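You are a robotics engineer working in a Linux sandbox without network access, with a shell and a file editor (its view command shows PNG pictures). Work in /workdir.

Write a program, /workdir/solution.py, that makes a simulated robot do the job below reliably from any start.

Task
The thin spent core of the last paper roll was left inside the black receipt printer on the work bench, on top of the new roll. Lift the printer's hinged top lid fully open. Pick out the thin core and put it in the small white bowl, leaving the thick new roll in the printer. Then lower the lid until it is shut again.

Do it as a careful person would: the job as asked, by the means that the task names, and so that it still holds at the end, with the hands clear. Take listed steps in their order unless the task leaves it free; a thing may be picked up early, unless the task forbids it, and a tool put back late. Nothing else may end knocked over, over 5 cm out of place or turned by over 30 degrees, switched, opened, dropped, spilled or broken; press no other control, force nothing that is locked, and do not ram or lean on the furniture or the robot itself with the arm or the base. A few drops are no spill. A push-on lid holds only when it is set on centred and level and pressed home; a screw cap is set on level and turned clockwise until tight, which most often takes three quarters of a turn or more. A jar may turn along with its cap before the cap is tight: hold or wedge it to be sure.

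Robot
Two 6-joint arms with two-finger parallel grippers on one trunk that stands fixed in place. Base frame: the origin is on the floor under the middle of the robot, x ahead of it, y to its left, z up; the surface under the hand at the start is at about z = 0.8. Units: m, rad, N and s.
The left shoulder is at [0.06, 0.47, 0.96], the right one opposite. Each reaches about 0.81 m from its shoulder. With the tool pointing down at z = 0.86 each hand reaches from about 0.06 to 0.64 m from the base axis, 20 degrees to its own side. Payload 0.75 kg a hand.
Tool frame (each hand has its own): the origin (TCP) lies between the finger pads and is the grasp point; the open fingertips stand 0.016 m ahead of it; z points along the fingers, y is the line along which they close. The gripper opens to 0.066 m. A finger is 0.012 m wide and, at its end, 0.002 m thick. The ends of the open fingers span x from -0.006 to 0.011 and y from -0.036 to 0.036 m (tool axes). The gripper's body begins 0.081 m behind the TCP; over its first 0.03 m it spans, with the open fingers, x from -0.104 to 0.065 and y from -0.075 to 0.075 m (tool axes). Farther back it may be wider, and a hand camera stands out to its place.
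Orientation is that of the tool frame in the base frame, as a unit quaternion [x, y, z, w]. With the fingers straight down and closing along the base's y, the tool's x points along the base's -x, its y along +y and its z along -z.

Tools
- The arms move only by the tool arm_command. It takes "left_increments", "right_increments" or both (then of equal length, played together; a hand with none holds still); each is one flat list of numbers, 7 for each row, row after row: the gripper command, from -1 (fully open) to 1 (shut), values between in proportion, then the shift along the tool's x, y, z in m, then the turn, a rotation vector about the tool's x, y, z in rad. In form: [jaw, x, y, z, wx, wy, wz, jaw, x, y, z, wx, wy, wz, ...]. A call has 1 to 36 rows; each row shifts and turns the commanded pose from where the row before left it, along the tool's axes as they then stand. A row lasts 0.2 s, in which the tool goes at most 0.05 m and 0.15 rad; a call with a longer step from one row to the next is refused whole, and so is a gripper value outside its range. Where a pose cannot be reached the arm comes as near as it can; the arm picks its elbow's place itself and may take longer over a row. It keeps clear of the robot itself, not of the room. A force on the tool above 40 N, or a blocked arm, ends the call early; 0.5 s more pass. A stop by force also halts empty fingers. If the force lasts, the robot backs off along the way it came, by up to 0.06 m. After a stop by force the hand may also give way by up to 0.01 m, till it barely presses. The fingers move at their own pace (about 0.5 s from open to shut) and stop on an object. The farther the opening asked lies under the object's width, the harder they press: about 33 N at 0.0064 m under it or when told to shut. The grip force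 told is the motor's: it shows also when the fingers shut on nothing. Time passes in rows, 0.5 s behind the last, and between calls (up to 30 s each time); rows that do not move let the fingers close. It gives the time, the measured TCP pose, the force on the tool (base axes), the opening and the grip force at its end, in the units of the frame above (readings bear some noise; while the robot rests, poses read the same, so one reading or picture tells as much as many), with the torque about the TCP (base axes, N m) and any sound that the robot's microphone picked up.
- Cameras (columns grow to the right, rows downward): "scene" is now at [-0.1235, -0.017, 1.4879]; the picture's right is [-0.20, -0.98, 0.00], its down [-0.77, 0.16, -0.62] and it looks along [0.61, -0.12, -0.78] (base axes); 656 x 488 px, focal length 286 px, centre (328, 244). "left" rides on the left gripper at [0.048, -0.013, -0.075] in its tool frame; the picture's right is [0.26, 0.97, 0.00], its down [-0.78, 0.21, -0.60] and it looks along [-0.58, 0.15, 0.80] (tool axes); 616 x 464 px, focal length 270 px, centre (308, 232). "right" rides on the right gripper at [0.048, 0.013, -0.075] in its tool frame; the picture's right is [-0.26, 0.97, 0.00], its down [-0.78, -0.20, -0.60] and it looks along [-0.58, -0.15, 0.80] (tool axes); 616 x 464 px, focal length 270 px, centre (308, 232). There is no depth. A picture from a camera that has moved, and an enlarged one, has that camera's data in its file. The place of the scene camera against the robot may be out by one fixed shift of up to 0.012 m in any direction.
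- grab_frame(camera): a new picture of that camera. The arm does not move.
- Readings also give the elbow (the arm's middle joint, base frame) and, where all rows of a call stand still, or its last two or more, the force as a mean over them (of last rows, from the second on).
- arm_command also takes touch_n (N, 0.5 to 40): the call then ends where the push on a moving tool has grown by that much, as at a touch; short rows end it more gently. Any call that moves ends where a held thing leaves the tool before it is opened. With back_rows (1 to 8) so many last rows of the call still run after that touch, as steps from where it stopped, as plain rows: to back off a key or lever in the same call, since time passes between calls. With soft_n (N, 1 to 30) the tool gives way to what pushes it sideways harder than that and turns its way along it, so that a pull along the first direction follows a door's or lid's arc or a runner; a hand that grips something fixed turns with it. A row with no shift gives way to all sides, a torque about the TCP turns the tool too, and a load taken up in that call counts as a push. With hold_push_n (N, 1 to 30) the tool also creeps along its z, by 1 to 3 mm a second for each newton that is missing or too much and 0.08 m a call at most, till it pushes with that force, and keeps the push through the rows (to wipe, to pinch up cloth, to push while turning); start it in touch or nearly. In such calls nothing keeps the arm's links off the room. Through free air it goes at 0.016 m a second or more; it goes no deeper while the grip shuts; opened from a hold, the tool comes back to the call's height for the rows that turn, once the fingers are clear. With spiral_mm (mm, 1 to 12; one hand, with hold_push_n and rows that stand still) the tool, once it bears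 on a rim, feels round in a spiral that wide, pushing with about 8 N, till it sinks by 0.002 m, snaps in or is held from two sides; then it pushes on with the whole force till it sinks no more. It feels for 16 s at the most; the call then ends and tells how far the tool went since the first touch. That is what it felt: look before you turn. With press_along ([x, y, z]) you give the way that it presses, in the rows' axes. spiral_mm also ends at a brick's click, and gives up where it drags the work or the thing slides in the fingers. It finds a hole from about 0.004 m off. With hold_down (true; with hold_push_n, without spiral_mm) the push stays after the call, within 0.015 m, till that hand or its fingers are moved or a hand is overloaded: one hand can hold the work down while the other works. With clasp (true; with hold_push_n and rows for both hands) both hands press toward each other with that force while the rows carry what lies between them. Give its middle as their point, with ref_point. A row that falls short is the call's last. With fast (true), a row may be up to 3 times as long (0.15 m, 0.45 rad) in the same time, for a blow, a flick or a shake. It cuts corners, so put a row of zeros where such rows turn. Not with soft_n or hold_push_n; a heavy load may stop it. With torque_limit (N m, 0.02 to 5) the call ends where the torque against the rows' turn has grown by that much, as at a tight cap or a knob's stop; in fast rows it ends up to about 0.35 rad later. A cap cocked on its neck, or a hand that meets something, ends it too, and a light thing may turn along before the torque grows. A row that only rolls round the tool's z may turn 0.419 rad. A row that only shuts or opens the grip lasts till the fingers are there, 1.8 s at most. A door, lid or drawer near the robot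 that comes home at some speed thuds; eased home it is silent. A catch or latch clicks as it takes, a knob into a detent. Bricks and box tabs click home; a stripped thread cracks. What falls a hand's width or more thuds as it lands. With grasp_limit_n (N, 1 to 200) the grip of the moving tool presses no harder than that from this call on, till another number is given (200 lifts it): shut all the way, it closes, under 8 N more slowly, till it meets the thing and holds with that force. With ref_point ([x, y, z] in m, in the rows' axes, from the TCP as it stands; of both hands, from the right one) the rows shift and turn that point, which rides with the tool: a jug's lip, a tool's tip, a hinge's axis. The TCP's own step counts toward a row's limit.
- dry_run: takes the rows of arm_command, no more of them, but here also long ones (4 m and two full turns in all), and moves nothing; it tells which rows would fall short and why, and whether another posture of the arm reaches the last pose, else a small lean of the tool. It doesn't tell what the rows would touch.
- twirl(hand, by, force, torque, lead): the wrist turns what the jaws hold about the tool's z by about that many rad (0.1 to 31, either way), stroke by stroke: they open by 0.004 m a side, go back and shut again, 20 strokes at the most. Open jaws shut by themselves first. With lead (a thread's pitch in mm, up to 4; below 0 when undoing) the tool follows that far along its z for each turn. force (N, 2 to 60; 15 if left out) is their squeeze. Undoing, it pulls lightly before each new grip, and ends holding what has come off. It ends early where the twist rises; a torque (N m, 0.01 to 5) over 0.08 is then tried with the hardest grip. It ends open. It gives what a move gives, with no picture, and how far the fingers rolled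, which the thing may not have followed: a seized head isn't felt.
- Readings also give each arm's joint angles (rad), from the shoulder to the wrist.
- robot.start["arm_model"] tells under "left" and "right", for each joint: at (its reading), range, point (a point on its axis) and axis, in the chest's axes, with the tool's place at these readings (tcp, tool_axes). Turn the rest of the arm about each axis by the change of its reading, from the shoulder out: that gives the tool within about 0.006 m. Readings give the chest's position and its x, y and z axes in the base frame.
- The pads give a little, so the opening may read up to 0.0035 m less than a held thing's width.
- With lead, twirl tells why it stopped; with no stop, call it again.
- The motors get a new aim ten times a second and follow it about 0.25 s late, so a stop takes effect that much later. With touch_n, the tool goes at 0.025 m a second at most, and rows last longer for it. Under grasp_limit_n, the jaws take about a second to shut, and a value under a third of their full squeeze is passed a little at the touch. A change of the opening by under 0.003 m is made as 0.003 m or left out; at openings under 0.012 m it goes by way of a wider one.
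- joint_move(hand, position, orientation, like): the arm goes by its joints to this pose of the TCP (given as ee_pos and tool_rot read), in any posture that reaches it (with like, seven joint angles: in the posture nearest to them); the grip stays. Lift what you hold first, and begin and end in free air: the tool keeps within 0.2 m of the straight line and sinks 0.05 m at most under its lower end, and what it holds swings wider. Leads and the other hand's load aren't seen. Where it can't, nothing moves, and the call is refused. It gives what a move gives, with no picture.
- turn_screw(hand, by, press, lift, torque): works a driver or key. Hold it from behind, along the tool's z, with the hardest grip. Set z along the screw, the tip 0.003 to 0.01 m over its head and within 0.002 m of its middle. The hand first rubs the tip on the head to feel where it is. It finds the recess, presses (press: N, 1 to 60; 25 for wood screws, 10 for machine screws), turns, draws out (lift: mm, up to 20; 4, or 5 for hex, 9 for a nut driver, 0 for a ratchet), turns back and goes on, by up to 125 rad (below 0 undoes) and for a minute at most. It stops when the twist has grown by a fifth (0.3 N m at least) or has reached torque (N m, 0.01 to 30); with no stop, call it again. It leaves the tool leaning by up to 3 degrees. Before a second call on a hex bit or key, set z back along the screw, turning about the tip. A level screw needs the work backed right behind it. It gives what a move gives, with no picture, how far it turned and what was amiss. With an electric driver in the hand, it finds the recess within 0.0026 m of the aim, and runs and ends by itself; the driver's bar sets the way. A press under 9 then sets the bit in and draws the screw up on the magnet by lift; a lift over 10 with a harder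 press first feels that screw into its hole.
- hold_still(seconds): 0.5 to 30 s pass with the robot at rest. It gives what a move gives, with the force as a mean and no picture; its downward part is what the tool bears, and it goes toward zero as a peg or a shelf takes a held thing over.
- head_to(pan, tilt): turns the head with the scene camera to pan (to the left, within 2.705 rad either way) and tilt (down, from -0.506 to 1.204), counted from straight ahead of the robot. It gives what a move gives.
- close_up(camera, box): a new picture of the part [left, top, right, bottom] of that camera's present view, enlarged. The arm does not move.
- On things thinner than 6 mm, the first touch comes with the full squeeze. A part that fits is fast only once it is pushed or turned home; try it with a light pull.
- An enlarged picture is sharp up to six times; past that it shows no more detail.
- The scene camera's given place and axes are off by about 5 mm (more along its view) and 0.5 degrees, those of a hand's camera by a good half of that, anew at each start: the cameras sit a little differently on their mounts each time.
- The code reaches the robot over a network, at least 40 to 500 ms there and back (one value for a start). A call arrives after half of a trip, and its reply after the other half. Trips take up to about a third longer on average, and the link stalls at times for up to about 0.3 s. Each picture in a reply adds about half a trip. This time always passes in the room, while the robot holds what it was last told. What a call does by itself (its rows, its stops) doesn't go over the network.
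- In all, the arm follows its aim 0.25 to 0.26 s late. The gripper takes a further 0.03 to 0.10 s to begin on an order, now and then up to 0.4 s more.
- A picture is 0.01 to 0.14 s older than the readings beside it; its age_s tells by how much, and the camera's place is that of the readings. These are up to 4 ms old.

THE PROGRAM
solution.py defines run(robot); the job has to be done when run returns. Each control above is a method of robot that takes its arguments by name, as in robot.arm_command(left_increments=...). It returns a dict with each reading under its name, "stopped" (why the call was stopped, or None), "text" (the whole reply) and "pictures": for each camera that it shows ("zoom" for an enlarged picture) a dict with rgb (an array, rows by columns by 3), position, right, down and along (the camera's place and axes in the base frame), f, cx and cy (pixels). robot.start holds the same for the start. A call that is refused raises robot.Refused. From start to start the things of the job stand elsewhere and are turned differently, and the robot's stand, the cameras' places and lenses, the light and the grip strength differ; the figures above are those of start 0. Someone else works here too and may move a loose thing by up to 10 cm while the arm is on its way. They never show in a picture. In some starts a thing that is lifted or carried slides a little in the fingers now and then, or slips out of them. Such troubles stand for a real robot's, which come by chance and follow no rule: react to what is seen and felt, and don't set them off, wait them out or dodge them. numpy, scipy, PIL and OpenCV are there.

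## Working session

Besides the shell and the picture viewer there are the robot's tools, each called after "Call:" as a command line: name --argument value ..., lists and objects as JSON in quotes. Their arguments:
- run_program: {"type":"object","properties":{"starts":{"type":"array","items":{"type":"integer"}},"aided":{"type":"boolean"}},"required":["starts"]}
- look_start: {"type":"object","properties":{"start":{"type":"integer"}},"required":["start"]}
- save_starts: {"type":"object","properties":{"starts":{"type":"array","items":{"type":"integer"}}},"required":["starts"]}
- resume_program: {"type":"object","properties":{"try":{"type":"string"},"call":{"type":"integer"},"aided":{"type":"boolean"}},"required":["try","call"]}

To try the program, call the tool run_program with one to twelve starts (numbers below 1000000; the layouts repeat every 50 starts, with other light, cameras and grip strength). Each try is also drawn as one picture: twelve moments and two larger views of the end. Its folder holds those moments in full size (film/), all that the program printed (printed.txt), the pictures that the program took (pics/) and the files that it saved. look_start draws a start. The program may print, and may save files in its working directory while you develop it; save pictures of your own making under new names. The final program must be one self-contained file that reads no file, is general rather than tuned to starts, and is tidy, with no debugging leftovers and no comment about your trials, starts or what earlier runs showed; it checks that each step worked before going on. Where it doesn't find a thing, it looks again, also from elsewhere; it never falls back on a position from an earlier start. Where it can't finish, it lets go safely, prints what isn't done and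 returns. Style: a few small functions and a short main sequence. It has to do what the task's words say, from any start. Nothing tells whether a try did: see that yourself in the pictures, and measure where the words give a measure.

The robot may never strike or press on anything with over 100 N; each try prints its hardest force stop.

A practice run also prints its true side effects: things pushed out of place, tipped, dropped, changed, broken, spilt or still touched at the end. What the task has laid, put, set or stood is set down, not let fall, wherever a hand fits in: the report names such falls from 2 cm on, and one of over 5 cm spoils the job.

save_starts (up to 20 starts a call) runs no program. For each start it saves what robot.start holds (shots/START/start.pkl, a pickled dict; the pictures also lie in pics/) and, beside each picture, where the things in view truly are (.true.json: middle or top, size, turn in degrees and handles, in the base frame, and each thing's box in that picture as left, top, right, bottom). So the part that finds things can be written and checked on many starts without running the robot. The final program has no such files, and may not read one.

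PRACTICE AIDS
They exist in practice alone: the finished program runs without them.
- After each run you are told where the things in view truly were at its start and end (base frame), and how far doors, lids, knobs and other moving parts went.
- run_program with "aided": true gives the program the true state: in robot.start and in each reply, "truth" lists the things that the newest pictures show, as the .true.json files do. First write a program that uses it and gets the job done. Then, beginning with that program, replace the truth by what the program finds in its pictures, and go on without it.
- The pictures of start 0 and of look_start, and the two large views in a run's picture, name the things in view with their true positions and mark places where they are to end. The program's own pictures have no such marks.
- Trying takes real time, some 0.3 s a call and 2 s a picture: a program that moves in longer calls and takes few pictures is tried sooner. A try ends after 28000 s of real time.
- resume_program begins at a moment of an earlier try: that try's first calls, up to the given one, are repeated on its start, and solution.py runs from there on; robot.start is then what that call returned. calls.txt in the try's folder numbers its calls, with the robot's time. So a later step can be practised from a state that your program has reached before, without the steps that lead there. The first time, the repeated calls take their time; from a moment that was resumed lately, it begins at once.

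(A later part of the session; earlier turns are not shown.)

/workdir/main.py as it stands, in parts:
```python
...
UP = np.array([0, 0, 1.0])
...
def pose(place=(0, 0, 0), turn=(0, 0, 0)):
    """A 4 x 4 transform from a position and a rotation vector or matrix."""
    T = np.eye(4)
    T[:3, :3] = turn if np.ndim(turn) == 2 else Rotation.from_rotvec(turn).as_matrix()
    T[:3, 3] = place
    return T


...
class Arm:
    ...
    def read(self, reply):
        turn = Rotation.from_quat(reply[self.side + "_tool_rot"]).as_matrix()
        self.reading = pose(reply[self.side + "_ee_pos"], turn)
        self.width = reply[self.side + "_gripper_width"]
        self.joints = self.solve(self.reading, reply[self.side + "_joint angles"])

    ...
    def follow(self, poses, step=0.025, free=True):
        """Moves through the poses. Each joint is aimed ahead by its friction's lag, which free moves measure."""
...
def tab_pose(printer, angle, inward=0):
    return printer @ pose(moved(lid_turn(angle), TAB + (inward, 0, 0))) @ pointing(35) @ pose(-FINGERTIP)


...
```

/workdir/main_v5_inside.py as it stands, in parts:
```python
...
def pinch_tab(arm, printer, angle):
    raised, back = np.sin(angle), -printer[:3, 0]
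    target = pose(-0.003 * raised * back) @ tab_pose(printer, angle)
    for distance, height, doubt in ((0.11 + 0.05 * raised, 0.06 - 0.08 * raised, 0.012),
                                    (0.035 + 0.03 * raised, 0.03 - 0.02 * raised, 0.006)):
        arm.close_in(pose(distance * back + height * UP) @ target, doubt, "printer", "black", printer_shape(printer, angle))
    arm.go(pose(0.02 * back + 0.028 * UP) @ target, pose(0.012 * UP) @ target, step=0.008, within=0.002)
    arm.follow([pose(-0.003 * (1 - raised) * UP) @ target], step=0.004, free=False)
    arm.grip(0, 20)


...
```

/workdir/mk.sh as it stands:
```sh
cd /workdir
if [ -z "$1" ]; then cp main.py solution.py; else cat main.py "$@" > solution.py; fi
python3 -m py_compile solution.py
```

```bash
cd /workdir && cat main.py
```

```text
"""Opens the receipt printer, puts the spent roll core in the white bowl and shuts the lid.

Things are found by fitting their outlines to the edges in a picture: first by the head, then from
close by with the hand's camera. The left hand works the lid, and the right hand serves the bowl.
The core is looked for on the lid and on the bench; it is not picked out of the paper bay.
"""
from itertools import dropwhile, product

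import cv2
import numpy as np
from scipy.ndimage import map_coordinates
from scipy.spatial.transform import Rotation

BENCH = 0.8
OPEN = np.radians(95)
HINGE = np.array([0.095, 0, 0.102])  # from the middle of the printer's foot, x to its back
TAB = np.array([-0.054, 0, 0.1265])
TAB_WIDTH = 0.05
CORE_RADIUS = 0.011
CORE_WIDTH = 2 * CORE_RADIUS
FINGERTIP = np.array([0.004, 0, 0.013])
FULL_GAP = 0.066
MATCH = {"black": 0.5, "white": 0.65, "any": 0.55}  # share of an outline that a hand's camera must confirm
UP = np.array([0, 0, 1.0])
RANDOM = np.random.default_rng(0)
inv = np.linalg.inv


class Trouble(Exception):
    """A step did not work."""


def pose(place=(0, 0, 0), turn=(0, 0, 0)):
    """A 4 x 4 transform from a position and a rotation vector or matrix."""
    T = np.eye(4)
    T[:3, :3] = turn if np.ndim(turn) == 2 else Rotation.from_rotvec(turn).as_matrix()
    T[:3, 3] = place
    return T


def moved(T, points):
    return np.asarray(points) @ T[:3, :3].T + T[:3, 3]


def turn_of(T):
    return Rotation.from_matrix(T[:3, :3]).as_rotvec()


def between(A, B, step):
    """Evenly spaced poses after A up to B, at most step (m) and 4 * step (rad) apart."""
    D = inv(A) @ B
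    n = int(max(np.linalg.norm(D[:3, 3]) / step, np.linalg.norm(turn_of(D)) / step / 4)) + 1
    return [A @ pose(D[:3, 3] * k / n, turn_of(D) * k / n) for k in range(1, n + 1)]


def pointing(pitch):
    """The tool's orientation with the fingers along +x, pitched down by so many degrees."""
    return pose(turn=(0, np.radians(90 + pitch), 0))


def heading(angle):
    return pose(turn=(0, 0, angle))


def shifted(T, x):
    return pose(x[:3]) @ T @ heading(x[3])


def block(low, high, radius, upright=False):
    """Hull points of a box with rounded edges (upright: only the vertical ones)."""
    arc = np.radians([0, 30, 60, 90])
    corner = np.array([[np.cos(a) * np.cos(b), np.sin(a) * np.cos(b), 1 if upright else np.sin(b)]
                       for a in arc for b in ([0] if upright else arc)])
    middle, half = np.add(low, high) / 2, np.subtract(high, low) / 2
    return np.vstack([middle + (half + radius * (corner - 1)) * (i, j, k)
                      for i in (-1, 1) for j in (-1, 1) for k in (-1, 1)])


def circle(radius, z, n=32):
    a = np.linspace(0, 2 * np.pi, n, endpoint=False)
    return np.c_[radius * np.cos(a), radius * np.sin(a), np.full(n, z)]


def lid_turn(angle):
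    return pose(HINGE, (0, angle, 0)) @ pose(-HINGE)


BODY = [block((-0.095, -0.07, 0.004), (0.095, 0.07, 0.1), 0.012, upright=True),
        block((-0.094, -0.069, 0.1), (-0.048, 0.069, 0.122), 0.005)]
LID = [block((-0.045, -0.0697, 0.102), (0.094, 0.0697, 0.122), 0.005),
       block((-0.062, -0.025, 0.124), (-0.022, 0.025, 0.129), 0.001)]
BOWL_SIDE = ((0, 0.01, 0.022, 0.037, 0.04), (0.027, 0.043, 0.0505, 0.0553, 0.0548))  # heights, radii
BOWL = np.vstack([circle(radius, z) for z, radius in zip(*BOWL_SIDE)])
BOWL_FLOOR = ((0.022, 0.04, 0.0465, 0.051), (0.011, 0.019, 0.028, 0.047))  # radii, heights
FLAT = ((0,), (-0.002,))
CORE = np.vstack([circle(CORE_RADIUS, z) for z in (-0.04, 0.04)])[:, [2, 0, 1]]


def printer_shape(T, angle):
    return [moved(T, p) for p in BODY] + [moved(T @ lid_turn(angle), p) for p in LID]


def core_shape(T):
    """The core, and the mouth of its bore at the -x end."""
    return [moved(T, CORE), moved(T, circle(0.006, -0.04)[:, [2, 0, 1]])]


def finger_shape(gap):
    """Both fingers' tapered ends, then their roots, in the tool's frame."""
    def section(z, xs, ys):
        return [(x, gap / 2 + y, z) for x in xs for y in ys]
    waist = section(-0.024, (-0.015, 0.0164), (0.0038, 0.02))
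    end = np.array(section(0.016, (-0.001, 0.0085), (0, 0.002)) + waist)
    root = np.array(section(-0.07, (-0.035, 0.025), (0.004, 0.04)) + waist)
    return [end, end * (1, -1, 1), root, root * (1, -1, 1)]


def hand_points(gap):
    """Points along the fingers' edges, from where they grip, and over the gripper's body."""
    edges = [np.linspace(part[:4], part[4:], 16)[4 * (k < 2):].reshape(-1, 3)
             for k, part in enumerate(finger_shape(gap))]
    return np.vstack(edges + [grid((-0.104, 0.07), (-0.075, 0.08), z, 0.0168) for z in (-0.081, -0.11, -0.14)])


class Picture:
    """A picture with its camera. Shapes are lists of convex parts, each given by its hull points."""

    def __init__(self, data):
        self.camera = pose(data["position"], np.c_[data["right"], data["down"], data["along"]])
        self.focus, self.centre = data["f"], np.array([data["cx"], data["cy"]])
        rgb = cv2.GaussianBlur(data["rgb"].astype(np.float32), (0, 0), 0.7)
        high, low = rgb.max(2), rgb.min(2)
        self.size = np.array(high.shape[::-1])
        colour = (high - low) / (high + 20)
        black, white = -np.log(high + 10) - 2 * colour, 1.5 * (np.log(low + 30) - colour)
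        self.tones = {"black": [black], "white": [white], "any": [black, white, -white]}

    def project(self, points):
        p = moved(inv(self.camera), points)
        return self.centre + self.focus * p[..., :2] / np.maximum(p[..., 2:], 0.005)

    def sample(self, tone, pixels):
        at = [pixels[..., 1], pixels[..., 0]]
        return np.array([map_coordinates(layer, at, order=1, mode="nearest") for layer in self.tones[tone]])

    def mask(self, parts):
        mask = np.zeros(self.size[::-1], np.uint8)
        for part in parts:
            hull = cv2.convexHull(np.int32(self.project(part).clip(-8000, 8000) * 16))
            cv2.fillConvexPoly(mask, hull, 1, shift=4)
        return mask

    def outline(self, parts, hidden):
        """Samples of the visible outline: two point indices, the blend between them, the outward normal.
        A flat part is a mark on the surface of the others, which do not cover it."""
        masks = self.mask(parts), cv2.dilate(self.mask(hidden), np.ones((11, 11), np.uint8))
        found, first = [], 0
        for part in parts:
            covered = masks[1] if np.linalg.matrix_rank(part - part[0], 1e-6) < 3 else masks[0] | masks[1]
            px = self.project(part)
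            a = cv2.convexHull(np.float32(px), returnPoints=False)[:, 0]
            b = np.roll(a, -1)
            length = np.linalg.norm(px[b] - px[a], axis=1) + 1e-9
            run = np.r_[0, np.cumsum(length)]
            s = np.arange(0, run[-1], 4)
            k = np.searchsorted(run, s, "right") - 1
            blend, side = ((s - run[k]) / length[k])[:, None], (px[b] - px[a])[k]
            normal = side[:, ::-1] * (1, -1) / length[k, None]
            at = px[a[k]] + blend * side
            u, v = np.int32((at + 3 * normal).clip(0, self.size - 1) + 0.5).T
            keep = (at > 4).all(1) & (at < self.size - 5).all(1) & (covered[v, u] == 0)
            found.append([column[keep] for column in (a[k] + first, b[k] + first, blend, normal)])
            first += len(part)
        return [np.concatenate(column) for column in zip(*found)]

    def edges(self, tone, at, normal, reach):
        """Offsets and strengths of the four strongest falls of the tone along each normal."""
        s = np.arange(-reach - 2, reach + 2.1, 0.5)
        line = self.sample(tone, at[:, None] + s[:, None] * normal[:, None])
        fall, s = (line[..., :-7] - line[..., 7:]).max(0), s[:-7] + 1.75
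        before, peak, after = fall[:, :-2], fall[:, 1:-1], fall[:, 2:]
        offset = s[1:-1] + 0.25 * (before - after) / np.minimum(before + after - 2 * peak, -1e-6)
        strength = np.maximum(peak, 0) * ((peak >= before) & (peak > after))
        best = np.argsort(-strength, 1)[:, :4]
        return np.take_along_axis(offset, best, 1), np.tanh(np.take_along_axis(strength, best, 1) / 0.4) ** 2

    def settle(self, tone, shape, z, hidden, reach):
        """Improves z, in units of its spread, until shape(z) lies on edges; also gives the share that does."""
        for window, spread, fine in ((reach, 1, 3), (reach * 0.6, 0.6, 1.5), (reach * 0.3, 0.3, 1), (5, 0, 0.8)):
            a, b, blend, normal = self.outline(shape(z), hidden)
            if len(a) < 12:
                return z, 0.0
            points = [self.project(np.vstack(shape(z + e))) for e in np.eye(len(z) + 1, len(z), -1) / 100]
            at, *nudged = [p[a] + blend * (p[b] - p[a]) for p in points]
            J = 100 * ((np.array(nudged) - at) * normal).sum(2)
            offset, strength = self.edges(tone, at, normal, window)
            tries = spread * np.vstack([0 * z, RANDOM.standard_normal((30, len(z)))])
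            for scale in np.geomspace(max(window / 6, fine), fine, 9):
                miss = offset - (tries @ J)[..., None]
                weight = strength / (1 + (miss / scale / 2) ** 2) ** 2
                miss, weight = np.take_along_axis(miss, weight.argmax(2)[..., None], 2), weight.max(2)
                JW = J * weight[:, None] / (3 * scale) ** 2
                tries += np.linalg.solve(JW @ J.T + np.eye(len(z)), JW @ miss - (z + tries)[..., None])[..., 0]
            step = tries[(weight.mean(1) - 0.004 * ((z + tries) ** 2).sum(1)).argmax()]
            z = z + step
        return z, (strength / (1 + ((offset - (step @ J)[:, None]) / 5) ** 2) ** 2).max(1).mean()

    def fit(self, tone, shape, sigma, hidden=(), reach=60, starts=3):
        """The x near 0 (spread: sigma) that lays shape(x) on the picture's edges, and the share that matches."""
        fits = []
        for z in np.vstack([np.zeros(len(sigma)), RANDOM.standard_normal((starts - 1, len(sigma)))]):
            fits.append(self.settle(tone, lambda z: shape(z * sigma), z, hidden, reach))
            if fits[-1][1] > 0.85:
                break
        z, share = max(fits, key=lambda fit: fit[1] - 0.004 * fit[0] @ fit[0])
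        return z * sigma, share

    def search(self, tone, inside, around, places, yaws, hidden=()):
        """Up to three distinct poses at which the inside points stand out most from those around."""
        px = self.project(places)
        u, v = np.int32(px.clip(0, self.size - 1)).T
        seen, scores = (px > 4).all(1) & (px < self.size - 5).all(1) & (self.mask(hidden)[v, u] == 0), []
        for yaw in yaws:
            inner, outer = (self.sample(tone, self.project(places[:, None] + moved(heading(yaw), p)))[0]
                            for p in (inside, around))
            scores.append(np.percentile(inner, 25, axis=1) - np.percentile(outer, 70, axis=1).clip(np.median(outer)))
        score, yaw, found = np.max(scores, 0) * seen, np.take(yaws, np.argmax(scores, 0)), []
        while len(found) < 3 and score.max() > 0.14:
            k = score.argmax()
            found.append(pose(places[k], (0, 0, yaw[k])))
            score[np.linalg.norm(places - places[k], axis=1) < 0.07] = 0
        return found

    def search_bar(self, places, length, beside, hidden=()):
        """Poses of white bars: bright for this length either way, darker that far beside."""
        axis = np.linspace(-length, length, 7)[:, None] * (1, 0, 0)
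        around = np.vstack([axis + (0, beside, 0), axis - (0, beside, 0)])
        return self.search("white", axis, around, places, np.radians(range(0, 180, 12)), hidden)


def grid(xs, ys, z, step):
    return np.array([(x, y, z) for x in np.arange(*xs, step) for y in np.arange(*ys, step)])


def work_area(z, step):
    return grid((0.15, 0.7), (-0.55, 0.55), z, step)


class Head:
    """The scene camera. Its frame, lifted so that the bench lies at BENCH, is the world frame."""

    def __init__(self, robot):
        self.robot, self.lift, self.wide = robot, 0.0, None

    def picture(self, data):
        picture = Picture(data)
        picture.camera[2, 3] += self.lift
        return picture

    def zoom(self, parts):
        px = self.wide.project(np.vstack(parts))
        middle, half = (px.min(0) + px.max(0)) / 2, np.maximum(np.ptp(px, axis=0) / 2 + 14, 45)
        box = np.r_[np.maximum(middle - half, 0), np.minimum(middle + half, self.wide.size)]
        return self.picture(self.robot.close_up(camera="scene", box=[int(v) for v in box])["pictures"]["zoom"])

    def views(self):
        """New pictures, first from where the head is and then from elsewhere."""
        for pan in (None, 0.45, -0.45, 0):
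            if pan is not None:
                self.robot.head_to(pan=pan, tilt=0.85)
            self.wide = self.picture(self.robot.grab_frame(camera="scene")["pictures"]["scene"])
            yield self.wide

    def find_printer(self):
        """The printer's pose and its lid's angle."""
        inside = np.vstack([grid((-0.09, 0.09), (-0.06, 0.07), 0.122, 0.03),
                            [(-0.095, y, z) for y in (-0.05, 0, 0.05) for z in (0.02, 0.05, 0.08)]])
        around = np.array([(x, y, 0.122) for x in (-0.08, -0.03, 0.02, 0.07) for y in (-0.11, 0.11)]
                          + [(-0.12, y, 0) for y in (-0.06, -0.02, 0.02, 0.06)])
        for view in self.views():
            best, found = 0.62, None
            for T in view.search("black", inside, around, work_area(BENCH, 0.012), np.radians(range(-30, 31, 15))):
                picture = self.zoom(printer_shape(T, 0) + printer_shape(T, OPEN))
                for angle in np.radians([0, 60, 88]):
                    x, share = picture.fit("black", lambda x: printer_shape(shifted(T, x), angle + x[4]),
                                           (0.015, 0.015, 0.008, 0.15, 0.15 if angle else 0.004), reach=40)
                    if share > best:
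                        best, found, height = share, (pose(-x[2] * UP) @ shifted(T, x), angle + x[4]), x[2]
                if best > 0.72:
                    break
            if found:
                self.lift -= height
                return found
        raise Trouble("the printer is not in sight")

    def find_white(self, points, sigma, guesses):
        """The pose of a white thing with this hull, or None; guesses(view) lists where it may be."""
        for view in self.views():
            for T in guesses(view):
                x, share = self.zoom([moved(T, points)]).fit("white", lambda x: [moved(shifted(T, x), points)], sigma)
                if share > 0.77:
                    return shifted(T, x)
        return None

    def find_bowl(self):
        inside, around = np.vstack([circle(0.042, 0.04, 12), circle(0.02, 0.04, 6)]), circle(0.072, 0.035, 16)
        bowl = self.find_white(BOWL, (0.01, 0.01, 0.001, 0.001),
                               lambda view: view.search("white", inside, around, work_area(BENCH, 0.008), [0]))
        if bowl is None:
            raise Trouble("the bowl is not in sight")
        return bowl

    def find_core(self, places, hidden=()):
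< truncated lines 314-410 >
...s + [[0] * 6])
        if done and free:
            self.lag[self.way, range(7)] = np.clip(aim - self.joints, -0.06, 0.04)
        return done

    def go(self, *poses, step=0.025, within=0.01):
        """Moves through free air and corrects until the tool rests near the last pose."""
        for _ in range(4):
            if not self.follow(poses, step):
                raise Trouble(f"the {self.side} arm was stopped on its way")
            if np.linalg.norm(self.tool[:3, 3] - poses[-1][:3, 3]) < within:
                return
            poses, step = poses[-1:], 0.005

    def grip(self, gap, force=200):
        self.gap = gap
        self.play([[0] * 6] * 2, grasp_limit_n=force)

    def holds(self, width):
        return self.gap == 0 and self.play([[0] * 6]) and abs(self.width - width) < 0.004

    def check(self, width, name):
        if not self.holds(width):
            raise Trouble(f"the {name} is not in the {self.side} hand")

    def picture(self):
        """A new picture of the hand's camera, in the tool's frame."""
        picture = Picture(self.robot.grab_frame(camera=self.side)["pictures"][self.side])
        picture.camera = self.mount
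        return picture

    def find_fingers(self):
        """Corrects the camera's place on the hand by where it sees the fingertips."""
        fingers = finger_shape(self.width)
        x, share = self.picture().fit("black", lambda x: [f + x for f in fingers[:2]], [0.003] * 3, fingers[2:], 30)
        if share > MATCH["black"]:
            self.mount = pose(-x) @ self.mount

    def find_held(self):
        """Measures anew how the core lies in the fingers."""
        def placed(x):
            return pose(x[:3], (0, x[3], 0)) @ self.held @ heading(x[4])
        self.check(CORE_WIDTH, "core")
        x, share = self.picture().fit("any", lambda x: core_shape(placed(x)), (0.006, 0.0015, 0.006, 0.22, 0.06),
                                      finger_shape(self.width), 100, 10)
        if share > 0.68:
            self.held = placed(x)

    def sight(self, doubt, name, tone, parts):
        """Corrects the tool's pose by a picture of a thing whose place is known; tells by how far."""
        def shape(x):
            return [moved(inv(pose(x[:3]) @ self.tool @ pose(turn=x[3:])), p) for p in parts]
        hidden = finger_shape(self.width) + ([moved(self.held, CORE)] if self.gap == 0 else [])
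        sigma = [doubt] * 3 + [4 * doubt] * 3
        x, share = self.picture().fit(tone, shape, sigma, hidden, 30 + 4000 * doubt, int(1200 * doubt))
        self.shift, self.twist = self.shift + x[:3], self.twist @ pose(turn=x[3:])
        if share < MATCH[tone] or np.linalg.norm(self.shift) > 0.055:
            self.shift, self.twist = np.zeros(3), np.eye(4)
            raise Trouble(f"the {self.side} hand does not see the {name} where it was")
        return np.linalg.norm(x[:3])

    def close_in(self, T, doubt, *thing):
        """Goes to T and corrects by sight, until a picture changes less than the doubt (m)."""
        for _ in range(3):
            self.go(T, step=2 * doubt, within=min(doubt, 0.005))
            if self.sight(doubt, *thing) < doubt:
                return

    def travel(self, T, height=0.9):
        """Goes to T by rising, moving level at this height at least, and sinking."""
        height = max(height, self.tool[2, 3], T[2, 3])
        self.go(*[pose((height - P[2, 3]) * UP) @ P for P in (self.tool, T)], T)

    def park(self):
        """Lets go, rises clear and goes to the side."""
        if self.resting and self.gap == FULL_GAP:
            return
        if self.gap < FULL_GAP:
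            self.grip(FULL_GAP)
        risen = pose(max(0.05 * (self.tool[2, 3] < 1.12), 1.03 - self.tool[2, 3]) * UP) @ self.tool
        back = pose((max(-0.08, min(0, 0.3 - risen[0, 3])), 0, 0)) @ risen
        self.follow([risen, back], step=0.02, free=False)
        self.go(pose((0.3, 0.44 * self.sign, 1.1)) @ heading(-0.1 * self.sign) @ pointing(80), step=0.035, within=0.05)
        self.resting, self.shift, self.twist = True, np.zeros(3), np.eye(4)
        self.find_fingers()


def clearance(poses, hand, printer, angle, bowl):
    """How far these points of the hand keep off the bench, the bowl's wall and the printer in all poses."""
    hand = np.vstack([moved(T, hand) for T in poses])
    x, y, z = moved(inv(bowl), hand).T
    rooms = [z, np.hypot(np.hypot(x, y) - np.interp(z, *BOWL_SIDE), (z - BOWL_SIDE[0][-1]).clip(0))]
    for frame, parts in ((printer, BODY), (printer @ lid_turn(angle), LID)):
        local = moved(inv(frame), hand)
        rooms += [np.maximum(part.min(0) - local, local - part.max(0)).max(1) for part in parts]
    return np.min(rooms)


def approach(grasp):
    """The way to a grasp: high over the stand-off, then the stand-off."""
    stand_off = pose(0.02 * UP - 0.05 * grasp[:3, 2] * (1, 1, 0)) @ grasp @ pose((0, 0, -0.06))
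    return [pose(max(0, 0.97 - stand_off[2, 3]) * UP) @ stand_off, stand_off]


def core_grasp(arm, core, scene):
    """The core's pose with its -x end toward the hand, a tool pose that takes it across its axis and the
    opening for that, or None. In a tight spot the hand opens less, leans, or takes the core near its end."""
    tight = [(-0.008, -0.024), (0.046, 0.032), (0, 15, -15, 30, -30)]
    if core[2, 3] > BENCH + 0.12:
        tight = [choices[:1] for choices in tight]
    plans, hands = [], {gap: hand_points(gap) for gap in tight[1]}
    for along, gap, lean, pitch, skew, turn in product(*tight, (55, 70, 85, 45), (0, 8, -8), (0, np.pi)):
        spot = core @ heading(turn) @ pose((along, 0, 0.002), np.radians([lean + skew / 2, 0, 0.8 * skew]))
        T = spot @ pointing(pitch) @ pose((-0.004, 0, -0.005))
        T = T @ pose((0, 0, -min(abs(T[2, 1]) * gap / 2, 0.005)))
        way = [T, pose(0.012 * UP) @ T, pose(0.04 * UP) @ T, *approach(T)]
        plans.append((min(clearance(way, hands[gap], *scene), 0.005), way, (core @ heading(turn), T, gap)))
    plans.sort(key=lambda plan: -plan[0])
    return next((plan for room, way, plan in plans if room > 0.001 and arm.reaches(way[0], *way[2:])), None)


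def take_core(arm, core, grasp, gap):
    """Closes in on the core by sight, grips it lightly and lifts it."""
    arm.gap = gap
    high, stand_off = approach(grasp)
    near, nearer = (pose(0.012 * UP) @ grasp @ pose((0, 0, -back)) for back in (0.035, 0.005))
    arm.go(high, within=0.05)
    for T, doubt in ((stand_off, 0.012), (near, 0.005), (nearer, 0.003)):
        arm.close_in(T, doubt, "core", "any", core_shape(core))
    arm.follow([grasp], step=0.004, free=False)
    arm.grip(0, 12)
    seen = inv(arm.tool) @ core
    arm.held = pose(seen[:3, 3] * (1, 0, 1), (0, -np.arctan2(seen[2, 0], seen[0, 0]), 0))
    arm.check(CORE_WIDTH, "core")
    arm.go(pose(0.045 * UP) @ grasp, step=0.008, within=0.015)
    arm.find_held()


def laying_pose(arm, place, floor, scene, headings=(90, 65, 115, 40)):
    """A tool pose that holds the core just over a place; floor gives heights by distance from it."""
    level = np.degrees(np.arccos(abs(arm.held[2, 0])))
    for tilt, across in product((0, 10, -10, 20, -20), headings):
        T = heading(-arm.sign * np.radians(across)) @ pointing(np.clip(level, 52, 85) + tilt)
        T = pose(-(T @ arm.held)[:3, 3]) @ T
        points = moved(T, np.vstack([moved(arm.held, CORE), *finger_shape(0.03)[:2]]))
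        T = pose(place + UP * np.max(np.interp(np.hypot(*points.T[:2]), *floor) - points[:, 2])) @ T
        if clearance([T], hand_points(0.032), *scene) > 0.003 and arm.reaches(T, pose(0.08 * UP) @ T):
            return T
    raise Trouble(f"the {arm.side} hand cannot get the core to {place.round(2)}")


def lay_core(arm, T):
    """Sets the core down, lets go and rises."""
    arm.go(pose(0.03 * UP) @ T, step=0.012, within=0.003)
    arm.check(CORE_WIDTH, "core")
    arm.follow([T], step=0.005, free=False)
    arm.grip(0.032)
    arm.go(pose(0.06 * UP) @ T, step=0.01, within=0.03)


def lay_in_bowl(arm, scene):
    """Closes in on the bowl by sight and sets the core down in it."""
    bowl = scene[2]
    T = laying_pose(arm, bowl[:3, 3], BOWL_FLOOR, scene)
    for height, back, doubt in ((0.06, 0.07, 0.012), (0.035, 0, 0.005)):
        over = pose(height * UP - back * T[:3, 2] * (1, 1, 0)) @ T
        arm.travel(over)
        arm.find_held()
        arm.close_in(over, doubt, "bowl", "white", [moved(bowl, BOWL)])
        T = laying_pose(arm, bowl[:3, 3], BOWL_FLOOR, scene)
    lay_core(arm, T)


def hand_over_pose(left, right, scene):
    """Where the left hand can lay the core on the bare bench for the right hand, best square to its edge."""
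    printer, _, bowl = scene
    spots = grid((printer[0, 3] - 0.2, printer[0, 3] - 0.03), (-0.16, 0.17), BENCH, 0.02)
    spots = sorted(spots, key=lambda p: np.hypot(p[0] - printer[0, 3] + 0.11, p[1]))
    for across, spot in product((0, 90), spots):
        poses = [pose(spot + 0.025 * UP) @ heading(-arm.sign * np.radians(across)) @ pointing(55)
                 for arm in (left, right)]
        if (np.linalg.norm(spot - bowl[:3, 3]) > 0.115 and clearance(poses, hand_points(0.08), *scene) > 0.012
                and left.reaches(poses[0]) and right.reaches(pose((0.015, 0.015, 0)) @ poses[1])):
            return laying_pose(left, spot, FLAT, scene, [across])
    raise Trouble("there is no room on the bench to pass the core on")


def tab_pose(printer, angle, inward=0):
    return printer @ pose(moved(lid_turn(angle), TAB + (inward, 0, 0))) @ pointing(35) @ pose(-FINGERTIP)


def pinch_tab(arm, printer, angle):
    """Closes in on the lid's tab by sight and pinches it by its sides."""
    raised, back = np.sin(angle), -printer[:3, 0]
    target = pose(-0.003 * raised * back) @ tab_pose(printer, angle)
    for distance, height, doubt in ((0.11 + 0.05 * raised, 0.06 - 0.08 * raised, 0.012),
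                                    (0.035 + 0.03 * raised, 0.03 - 0.02 * raised, 0.006)):
        stand_off = pose(distance * back + height * UP) @ target
        arm.close_in(stand_off, doubt, "printer", "black", printer_shape(printer, angle))
    arm.go(pose(0.02 * back + 0.028 * UP) @ target, pose(0.012 * UP) @ target, step=0.008, within=0.002)
    arm.follow([pose(-0.003 * UP) @ target], step=0.004, free=False)
    arm.grip(0, 20)


def swing_lid(arm, printer, start, end):
    """Leads the tab round the hinge and onto the lid's stop, checking the grip on the way.
    Going down, the hand bears toward the hinge, so that it does not pull off the tab's end.
    A push on the open lid tips the printer, so it is eased off before the hand lets go."""
    beyond, inward = (0.06, 0) if end > start else (-0.015, 0.006)
    for part in np.array_split(np.linspace(start, end + beyond, 40), 4):
        arm.check(TAB_WIDTH, "lid's tab")
        arm.follow([tab_pose(printer, a, inward) for a in part], step=0.012, free=False)
    if end > start:
        arm.follow([tab_pose(printer, end + 0.02)], step=0.002, free=False)


class Job:
    """The steps of the job. Each looks first, and returns True if its work is done; else it acts."""

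    def __init__(self, robot):
        self.head, self.left, self.right = Head(robot), Arm(robot, "left"), Arm(robot, "right")
        self.refused = robot.Refused
        self.printer = self.angle = self.bowl = None

    @property
    def scene(self):
        return self.printer, self.angle, self.bowl

    def attempt(self, step):
        """Repeats a step until it sees that its work is done."""
        for _ in range(9):
            try:
                self.make_way()
                if step():
                    return True
            except (Trouble, self.refused) as trouble:
                print("Trying again:", trouble)
        return False

    def waiting_pose(self):
        place = np.array([self.printer[0, 3] - 0.08, max(self.bowl[1, 3] - 0.22, -0.5), BENCH])
        return laying_pose(self.right, place, FLAT, self.scene)

    def make_way(self):
        """Takes both hands out of the head's view. The left one passes a core on by way of the bench;
        the right one keeps it, low over the bench."""
        left, right = self.left, self.right
        if left.holds(CORE_WIDTH):
            T = hand_over_pose(left, right, self.scene)
            left.travel(pose(0.05 * UP) @ T)
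            lay_core(left, T)
        left.park()
        if right.holds(CORE_WIDTH) and not right.resting:
            right.travel(pose(0.035 * UP) @ self.waiting_pose())
            right.resting = True
        if not right.holds(CORE_WIDTH):
            right.park()

    def let_go(self):
        """Lays down a core that is still held and takes the hands clear."""
        if self.right.holds(CORE_WIDTH):
            lay_core(self.right, self.waiting_pose())
        self.right.park()
        return True

    def fetch(self, core):
        for arm in (self.right, self.left):
            plan = core_grasp(arm, core, self.scene)
            if plan:
                return take_core(arm, *plan)
        raise Trouble("neither hand can get at the core")

    def move_lid(self, goal):
        if abs(self.angle - goal) < np.radians(5):
            return True
        pinch_tab(self.left, self.printer, self.angle)
        swing_lid(self.left, self.printer, self.angle, goal)

    def open_lid(self):
        """A core that lies on the lid would fall off it, so it is taken up first."""
        self.printer, self.angle = self.head.find_printer()
        if self.angle < 0.2 and not self.right.holds(CORE_WIDTH):
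            self.bowl = self.head.find_bowl()
            core = self.head.find_core(moved(self.printer, grid((-0.095, 0.1), (-0.07, 0.075), 0.137, 0.005)))
            if core is not None:
                return self.fetch(core)
        return self.move_lid(OPEN)

    def core_to_bowl(self):
        arm, self.bowl = self.right, self.head.find_bowl()
        if arm.holds(CORE_WIDTH):
            return lay_in_bowl(arm, self.scene)
        if self.head.sees_core_in(self.bowl):
            return True
        self.printer, self.angle = self.head.find_printer()
        bench = grid(self.printer[0, 3] + (-0.25, 0.2), (-0.55, 0.55), BENCH + CORE_RADIUS, 0.006)
        core = self.head.find_core(bench, printer_shape(self.printer, self.angle) + [moved(self.bowl, BOWL)])
        if core is None:
            raise Trouble("the core is not in sight")
        self.fetch(core)

    def shut_lid(self):
        self.printer, self.angle = self.head.find_printer()
        return self.move_lid(0)


def run(robot):
    job = Job(robot)
    steps = {"open the lid": job.open_lid, "put the core in the bowl": job.core_to_bowl, "shut the lid": job.shut_lid}
    undone = list(dropwhile(lambda name: job.attempt(steps[name]), steps))
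    if not job.attempt(job.let_go):
        undone.append("take the hands clear")
    print("Not done: " + ", ".join(undone) if undone else "Done: the core is in the bowl and the lid is shut.")
```

```bash
cd /workdir && cp main_v8.py solution.py && md5sum solution.py && sed -n 312,412p main.py; cat watch3.py; cat t_tab.py; cat dev.py | head -120
```

```text
cbf099a52958f2267156fb4e9ccb3b31  solution.py

    def find_core(self, places, hidden=()):
        return self.find_white(CORE, (0.01, 0.01, 0.003, 0.2),
                               lambda view: view.search_bar(places, 0.032, 0.022, hidden))

    def sees_core_in(self, bowl):
        places = moved(bowl, grid((-0.016, 0.017), (-0.016, 0.017), 0.027, 0.004))
        return bool(self.zoom([moved(bowl, BOWL)]).search_bar(places, 0.024, 0.016))


class Arm:
    """One arm, moved in the world frame: its readings are corrected by what its own camera sees."""

    def __init__(self, robot, side):
        self.robot, self.side, start = robot, side, robot.start
        self.model = {key: np.array(value, float) for key, value in start["arm_model"][side].items()}
        self.model["range"][3, 0] = 0.35  # a straighter elbow could turn inside out
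        self.chest = pose(start["chest position"], np.transpose(start["chest axes"]))
        self.read(start)
        self.sign = 1 if side == "left" else -1
        self.command, self.gap, self.held, self.resting = self.reading, FULL_GAP, None, False
        self.mount = inv(self.reading) @ Picture(start["pictures"][side]).camera
        self.shift, self.twist = np.zeros(3), np.eye(4)
        self.lag = np.array([[-0.002, -0.024, 0, -0.01, -0.004, -0.006, -0.003],
                             [0.002, 0.01, 0, 0.005, 0.002, 0.004, 0.003]])
        self.way = np.zeros(7, int)

    def read(self, reply):
        turn = Rotation.from_quat(reply[self.side + "_tool_rot"]).as_matrix()
        self.reading = pose(reply[self.side + "_ee_pos"], turn)
        self.width = reply[self.side + "_gripper_width"]
        self.joints = self.solve(self.reading, reply[self.side + "_joint angles"])

    @property
    def tool(self):
        return pose(self.shift) @ self.reading @ self.twist

    def as_read(self, T):
        return pose(-self.shift) @ T @ self.twist.T

    def forward(self, joints):
        """The tool's pose at these joint angles, and its Jacobian."""
        m, T, axes, points = self.model, self.chest, [], []
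        turns = Rotation.from_rotvec(m["axis"] * (joints - m["at"])[:, None]).as_matrix()
        for axis, point, R in zip(m["axis"], m["point"], turns):
            axes.append(T[:3, :3] @ axis)
            points.append(moved(T, point))
            T = T @ pose(point - R @ point, R)
        T = T @ pose(m["tcp"], Rotation.from_matrix(m["tool_axes"].T).as_matrix())
        return T, np.c_[np.cross(axes, T[:3, 3] - points), axes].T

    def solve(self, T, joints):
        """The joint angles near the given ones that come nearest to the pose T (as read)."""
        joints, (low, high) = np.array(joints, float), self.model["range"].T
        for _ in range(30):
            now, J = self.forward(joints)
            error = np.r_[T[:3, 3] - now[:3, 3], turn_of(T @ inv(now))]
            if np.abs(error).max() < 5e-5:
                break
            J = J * np.where(error @ J > 0, joints < high, joints > low)
            change = J.T @ np.linalg.solve(J @ J.T + (1e-5 + error @ error) * np.eye(6), error)
            joints = np.clip(joints + change, low, high)
        return joints

    def reaches(self, *poses):
        """Whether all poses are within easy reach: elbow and wrist bent, no joint at its end."""
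        joints = np.array([0.8, 0.4, 0, 1.2, 0, 1.0, 0])
        for T in map(self.as_read, poses):
            joints = self.solve(T, joints)
            if (np.abs(self.forward(joints)[0] - T).max() > 0.002 or joints[3] < 0.55 or joints[5] < 0.25
                    or np.abs(joints[4::2]).max() > 2.6):
                return False
        return True

    def play(self, rows, **options):
        """Sends rows of increments; False if the robot stopped them."""
        for first in range(0, len(rows), 36):
            flat = [float(v) for row in rows[first:first + 36] for v in (1 - 2 * self.gap / FULL_GAP, *row)]
            reply = self.robot.arm_command(**{self.side + "_increments": flat}, **options)
            self.read(reply)
            if reply["stopped"]:
                self.command = self.reading
                return False
        return True

    def follow(self, poses, step=0.025, free=True):
        """Moves through the poses. Each joint is aimed ahead by its friction's lag, which free moves measure."""
        rows, here, joints, turned_at, self.resting = [], self.reading, self.joints, self.joints, False
        for target in map(self.as_read, poses):
            for here in between(here, target, step):
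                joints = self.solve(here, joints)
                moving = np.abs(joints - turned_at) > 0.002
                self.way = np.where(moving, joints > turned_at, self.way)
                turned_at = np.where(moving, joints, turned_at)
                aim = joints + self.lag[self.way, range(7)]
                for T in between(self.command, self.forward(aim)[0], 0.036):
                    D, self.command = inv(self.command) @ T, T
                    rows.append([*D[:3, 3], *turn_of(D)])
        done = self.play(rows + [[0] * 6])
        if done and free:
            self.lag[self.way, range(7)] = np.clip(aim - self.joints, -0.06, 0.04)
_k = [0]
def _follow4(self, poses, *a, **k):
    r = _follow(self, poses, *a, **k); f = _sys._getframe(1).f_code.co_name
    if f in ('swing_lid', 'pinch_tab'):
        self.robot.grab_frame(camera='scene')
        pic = self.picture(); _k[0] += 1
        cv2.imwrite(f'sw{_k[0]:02d}.png', (255*(pic.rgb[60:300, 190:450, ::-1]/255.)**.55).astype(np.uint8))
        _p('SW', _k[0], f[:5], 'lid', _T.get('receipt printer paper lid'), 'printer', _T.get('receipt printer')[:2], 'err', ((self.tool-poses[-1])[:3,3]*1000).round(1), 'w', self.width)
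    return r
Arm.follow = _follow4
import sys, glob, json, pickle, re
from main import *
from PIL import Image
np.set_printoptions(precision=1, suppress=True)
def load(f):
    j = json.load(open(f[:-3] + 'json')); j['rgb'] = np.array(Image.open(f).convert('RGB')); return j
tiles = []
for d in sys.argv[1:]:
    log = open(d + '/dev.txt').read()
    fits = [pickle.load(open(f, 'rb')) for f in sorted(glob.glob(d + '/fit*.pkl'))]
    cams = [f['camera'] for f in fits if f['who'].startswith('sight') and f['tone'] == 'black']
    mount = cams[-1]
    sws = re.findall(r'SW (\d+) (\w+) lid (\S+) .* w (\S+)', log)
    pics = sorted(glob.glob(d + '/pics/*left.png'))
    crops = {f: (255*(load(f)['rgb'][60:300, 190:450]/255.)**.55).astype(np.uint8) for f in pics}
    print(d)
    for n, who, a, w in sws:
        c = np.array(Image.open(f'{d}/sw{int(n):02d}.png').convert('RGB'))
        f = min(crops, key=lambda f: np.abs(crops[f].astype(int) - c).mean())
        if float(w) < 0.03 or float(a) < 15: continue
        p = Picture(load(f)); p.camera = mount
        a = np.radians(float(a)); T = inv(tab_pose(np.eye(4), a)) @ lid_turn(a)
        def lid(x): return pose(x[:3]) @ pose(FINGERTIP, x[3:]) @ pose(-FINGERTIP) @ T
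        x, q = p.fit('any', lambda x: [moved(lid(x), s) for s in LID], [.004]*3 + [.02]*3, finger_shape(float(w)), 40, 10)
        L = lid(x)
        tips = moved(inv(L), [(xx, s*float(w)/2, .016) for xx in (.0085, -.001) for s in (1, -1)])
        print(n, who, round(np.degrees(a)), w, 'q %.2f' % q, 'tip low/up corner in lid frame (x from tab end, z from tab mid):', ((tips[:, [0, 2]] - (-.062, .1265))*1000).ravel(), 'rot', np.degrees(x[3:]))
        if int(n) in (7, 8, 9):
            im = (255*(load(f)['rgb'][:, :, ::-1]/255.)**.55).astype(np.uint8).copy()
            for s in [moved(L, s) for s in LID] + finger_shape(float(w))[:2]:
                cv2.polylines(im, [cv2.convexHull(np.int32(p.project(s).clip(-8000, 8000)*16))], True, (0, 255, 0), 1, cv2.LINE_AA, 4)
            tiles.append(im[30:270, 120:540])
cv2.imwrite('v/a.png', np.vstack([np.hstack(tiles[i:i+3]) for i in range(0, len(tiles) - 2, 3)]))

# ---------------- development wrapper ----------------
np.set_printoptions(precision=4,suppress=True,linewidth=170)
import sys as _sys, pickle as _pk, traceback as _tb
_n=[0]; _T={}; _log=open('dev.txt','w')
def _p(*a): print(*a,file=_log,flush=True)
_init=Picture.__init__
def _init2(self,data): _init(self,data); self.rgb=data['rgb']
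Picture.__init__=_init2
_fit=Picture.fit
def _fit2(self,tone,shape,sigma,hidden=(),*aa,**kk):
    x,q=_fit(self,tone,shape,sigma,hidden,*aa,**kk); _n[0]+=1
    who=_sys._getframe(1).f_code.co_name+'<'+_sys._getframe(2).f_code.co_name
    _p(f'  FIT {_n[0]} {who} {tone} share {q:.2f} x',(x*1000).round(1))
    im=(255*(self.rgb[:,:,::-1]/255.)**.75).astype(np.uint8).copy()
    for ps,c in ((shape(0*x),(0,0,255)),(hidden,(255,0,0)),(shape(x),(0,255,0))):
        for p in ps: cv2.polylines(im,[cv2.convexHull(np.int32(self.project(p).clip(-8000,8000)*16))],True,c,1,cv2.LINE_AA,4)
    cv2.putText(im,f'{_n[0]} {who} {q:.2f}',(3,30),0,.6,(0,255,255),2)
    cv2.imwrite(f'fit{_n[0]:02d}.jpg',im)
    _pk.dump(dict(rgb=cv2.imencode('.png',self.rgb)[1],camera=self.camera,f=self.focus,c=self.centre,tone=tone,parts=shape(x),parts0=shape(0*x),hidden=list(hidden),who=who,q=q),open(f'fit{_n[0]:02d}.pkl','wb'))
    return x,q
Picture.fit=_fit2
_follow=Arm.follow
def _follow2(self,poses,*a,**k):
    r=_follow(self,poses,*a,**k); f=_sys._getframe(1)
    while f.f_code.co_name in('go','travel'): f=f.f_back
    _p(f'{self.side[0]} {f.f_code.co_name[:12]:12s} t{_T["r"]["t"]:.0f} to',poses[-1][:3,3].round(3),'err',((self.tool-poses[-1])[:3,3]*1000).round(1),'rot',np.degrees(turn_of(self.tool@inv(poses[-1]))).round(1),'w',self.width,'F',np.round(_T['r'][self.side+'_force']),'q',self.joints[[1,3,4,5]].round(2))
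    if WATCH and f.f_code.co_name in WATCH: self.picture()
    return r
Arm.follow=_follow2
WATCH=[]
class _Robot:
    def __init__(s,r): s._r=r; s.start=r.start; s.Refused=r.Refused
    def __getattr__(s,name):
        def call(**k):
            r=getattr(s._r,name)(**k)
            if 't' in r: _T['r']=r
            if r['stopped']: _p('STOPPED',r['stopped'])
            if 'grasp_limit_n' in k: _p('   grip',[(r[h+'_gripper_width'],r[h+'_finger_force']) for h in('left','right')])
            for l in r['text'].split('\n'):
                if any(w in l for w in('sound','heard','thud','click','short')): _p('   TEXT',l)
            for t in r.get('truth',[]):
                if t['name'] in('spent roll core','small bowl','receipt printer','receipt printer paper lid','till roll'):
                    v=(t['centre'],t.get('yaw'),t.get('tilt')) if 'now' not in t else t['now']
                    if _T.get(t['name'])!=v: _T[t['name']]=v; _p('      TRUE',t['name'][-10:],v)
            return r
        return call
def _wrap(cls,name):
    f=getattr(cls,name)
    def g(*a,**k):
        r=f(*a,**k); T=r[0] if isinstance(r,tuple) else r
        _p('  ',name,None if T is None else (T[:3,3],np.degrees(turn_of(T)[2]).round(1)),np.degrees(r[1]).round(1) if isinstance(r,tuple) else '')
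        return r
    setattr(cls,name,g)
for _m in ['find_printer','find_bowl','find_core']: _wrap(Head,_m)
_grip=Arm.grip
def _grip2(self,*a):
    t=self.tool; _grip(self,*a); _p('   moved in grip',((self.tool-t)[:3,3]*1000).round(1))
Arm.grip=_grip2
_ti=Trouble.__init__
def _ti2(self,*a): _p('TROUBLE',*a); _ti(self,*a)
Trouble.__init__=_ti2
_run=run
def run(robot):
    try: _run(_Robot(robot))
    except Exception: _p(_tb.format_exc()); print(_tb.format_exc()[-300:])
```

View /workdir/start0/pics/000_scene.png

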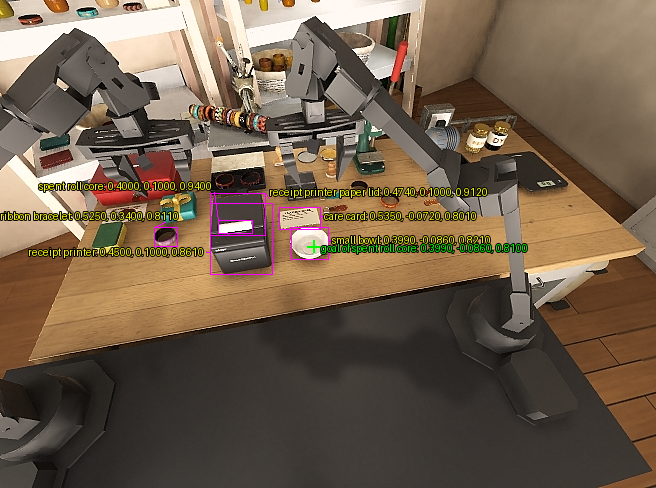

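```bash
cd /workdir && python3 - <<'E'
s=open('main.py').read()
s=s.replace("""    target = pose(-0.003 * raised * back) @ tab_pose(printer, angle)
""","""    target = pose(0.001 * raised * back) @ tab_pose(printer, angle)
""")
s=s.replace("arm.follow([pose(-0.003 * UP) @ target], step=0.004, free=False)","arm.follow([pose(-0.003 * (1 - raised) * UP) @ target], step=0.004, free=False)")
s=s.replace("(-0.015, 0.006)","(-0.015, 0.004)")
open('main.py','w').write(s)
E
bash mk.sh dev.py watch3.py
```

```text
(no output)
```

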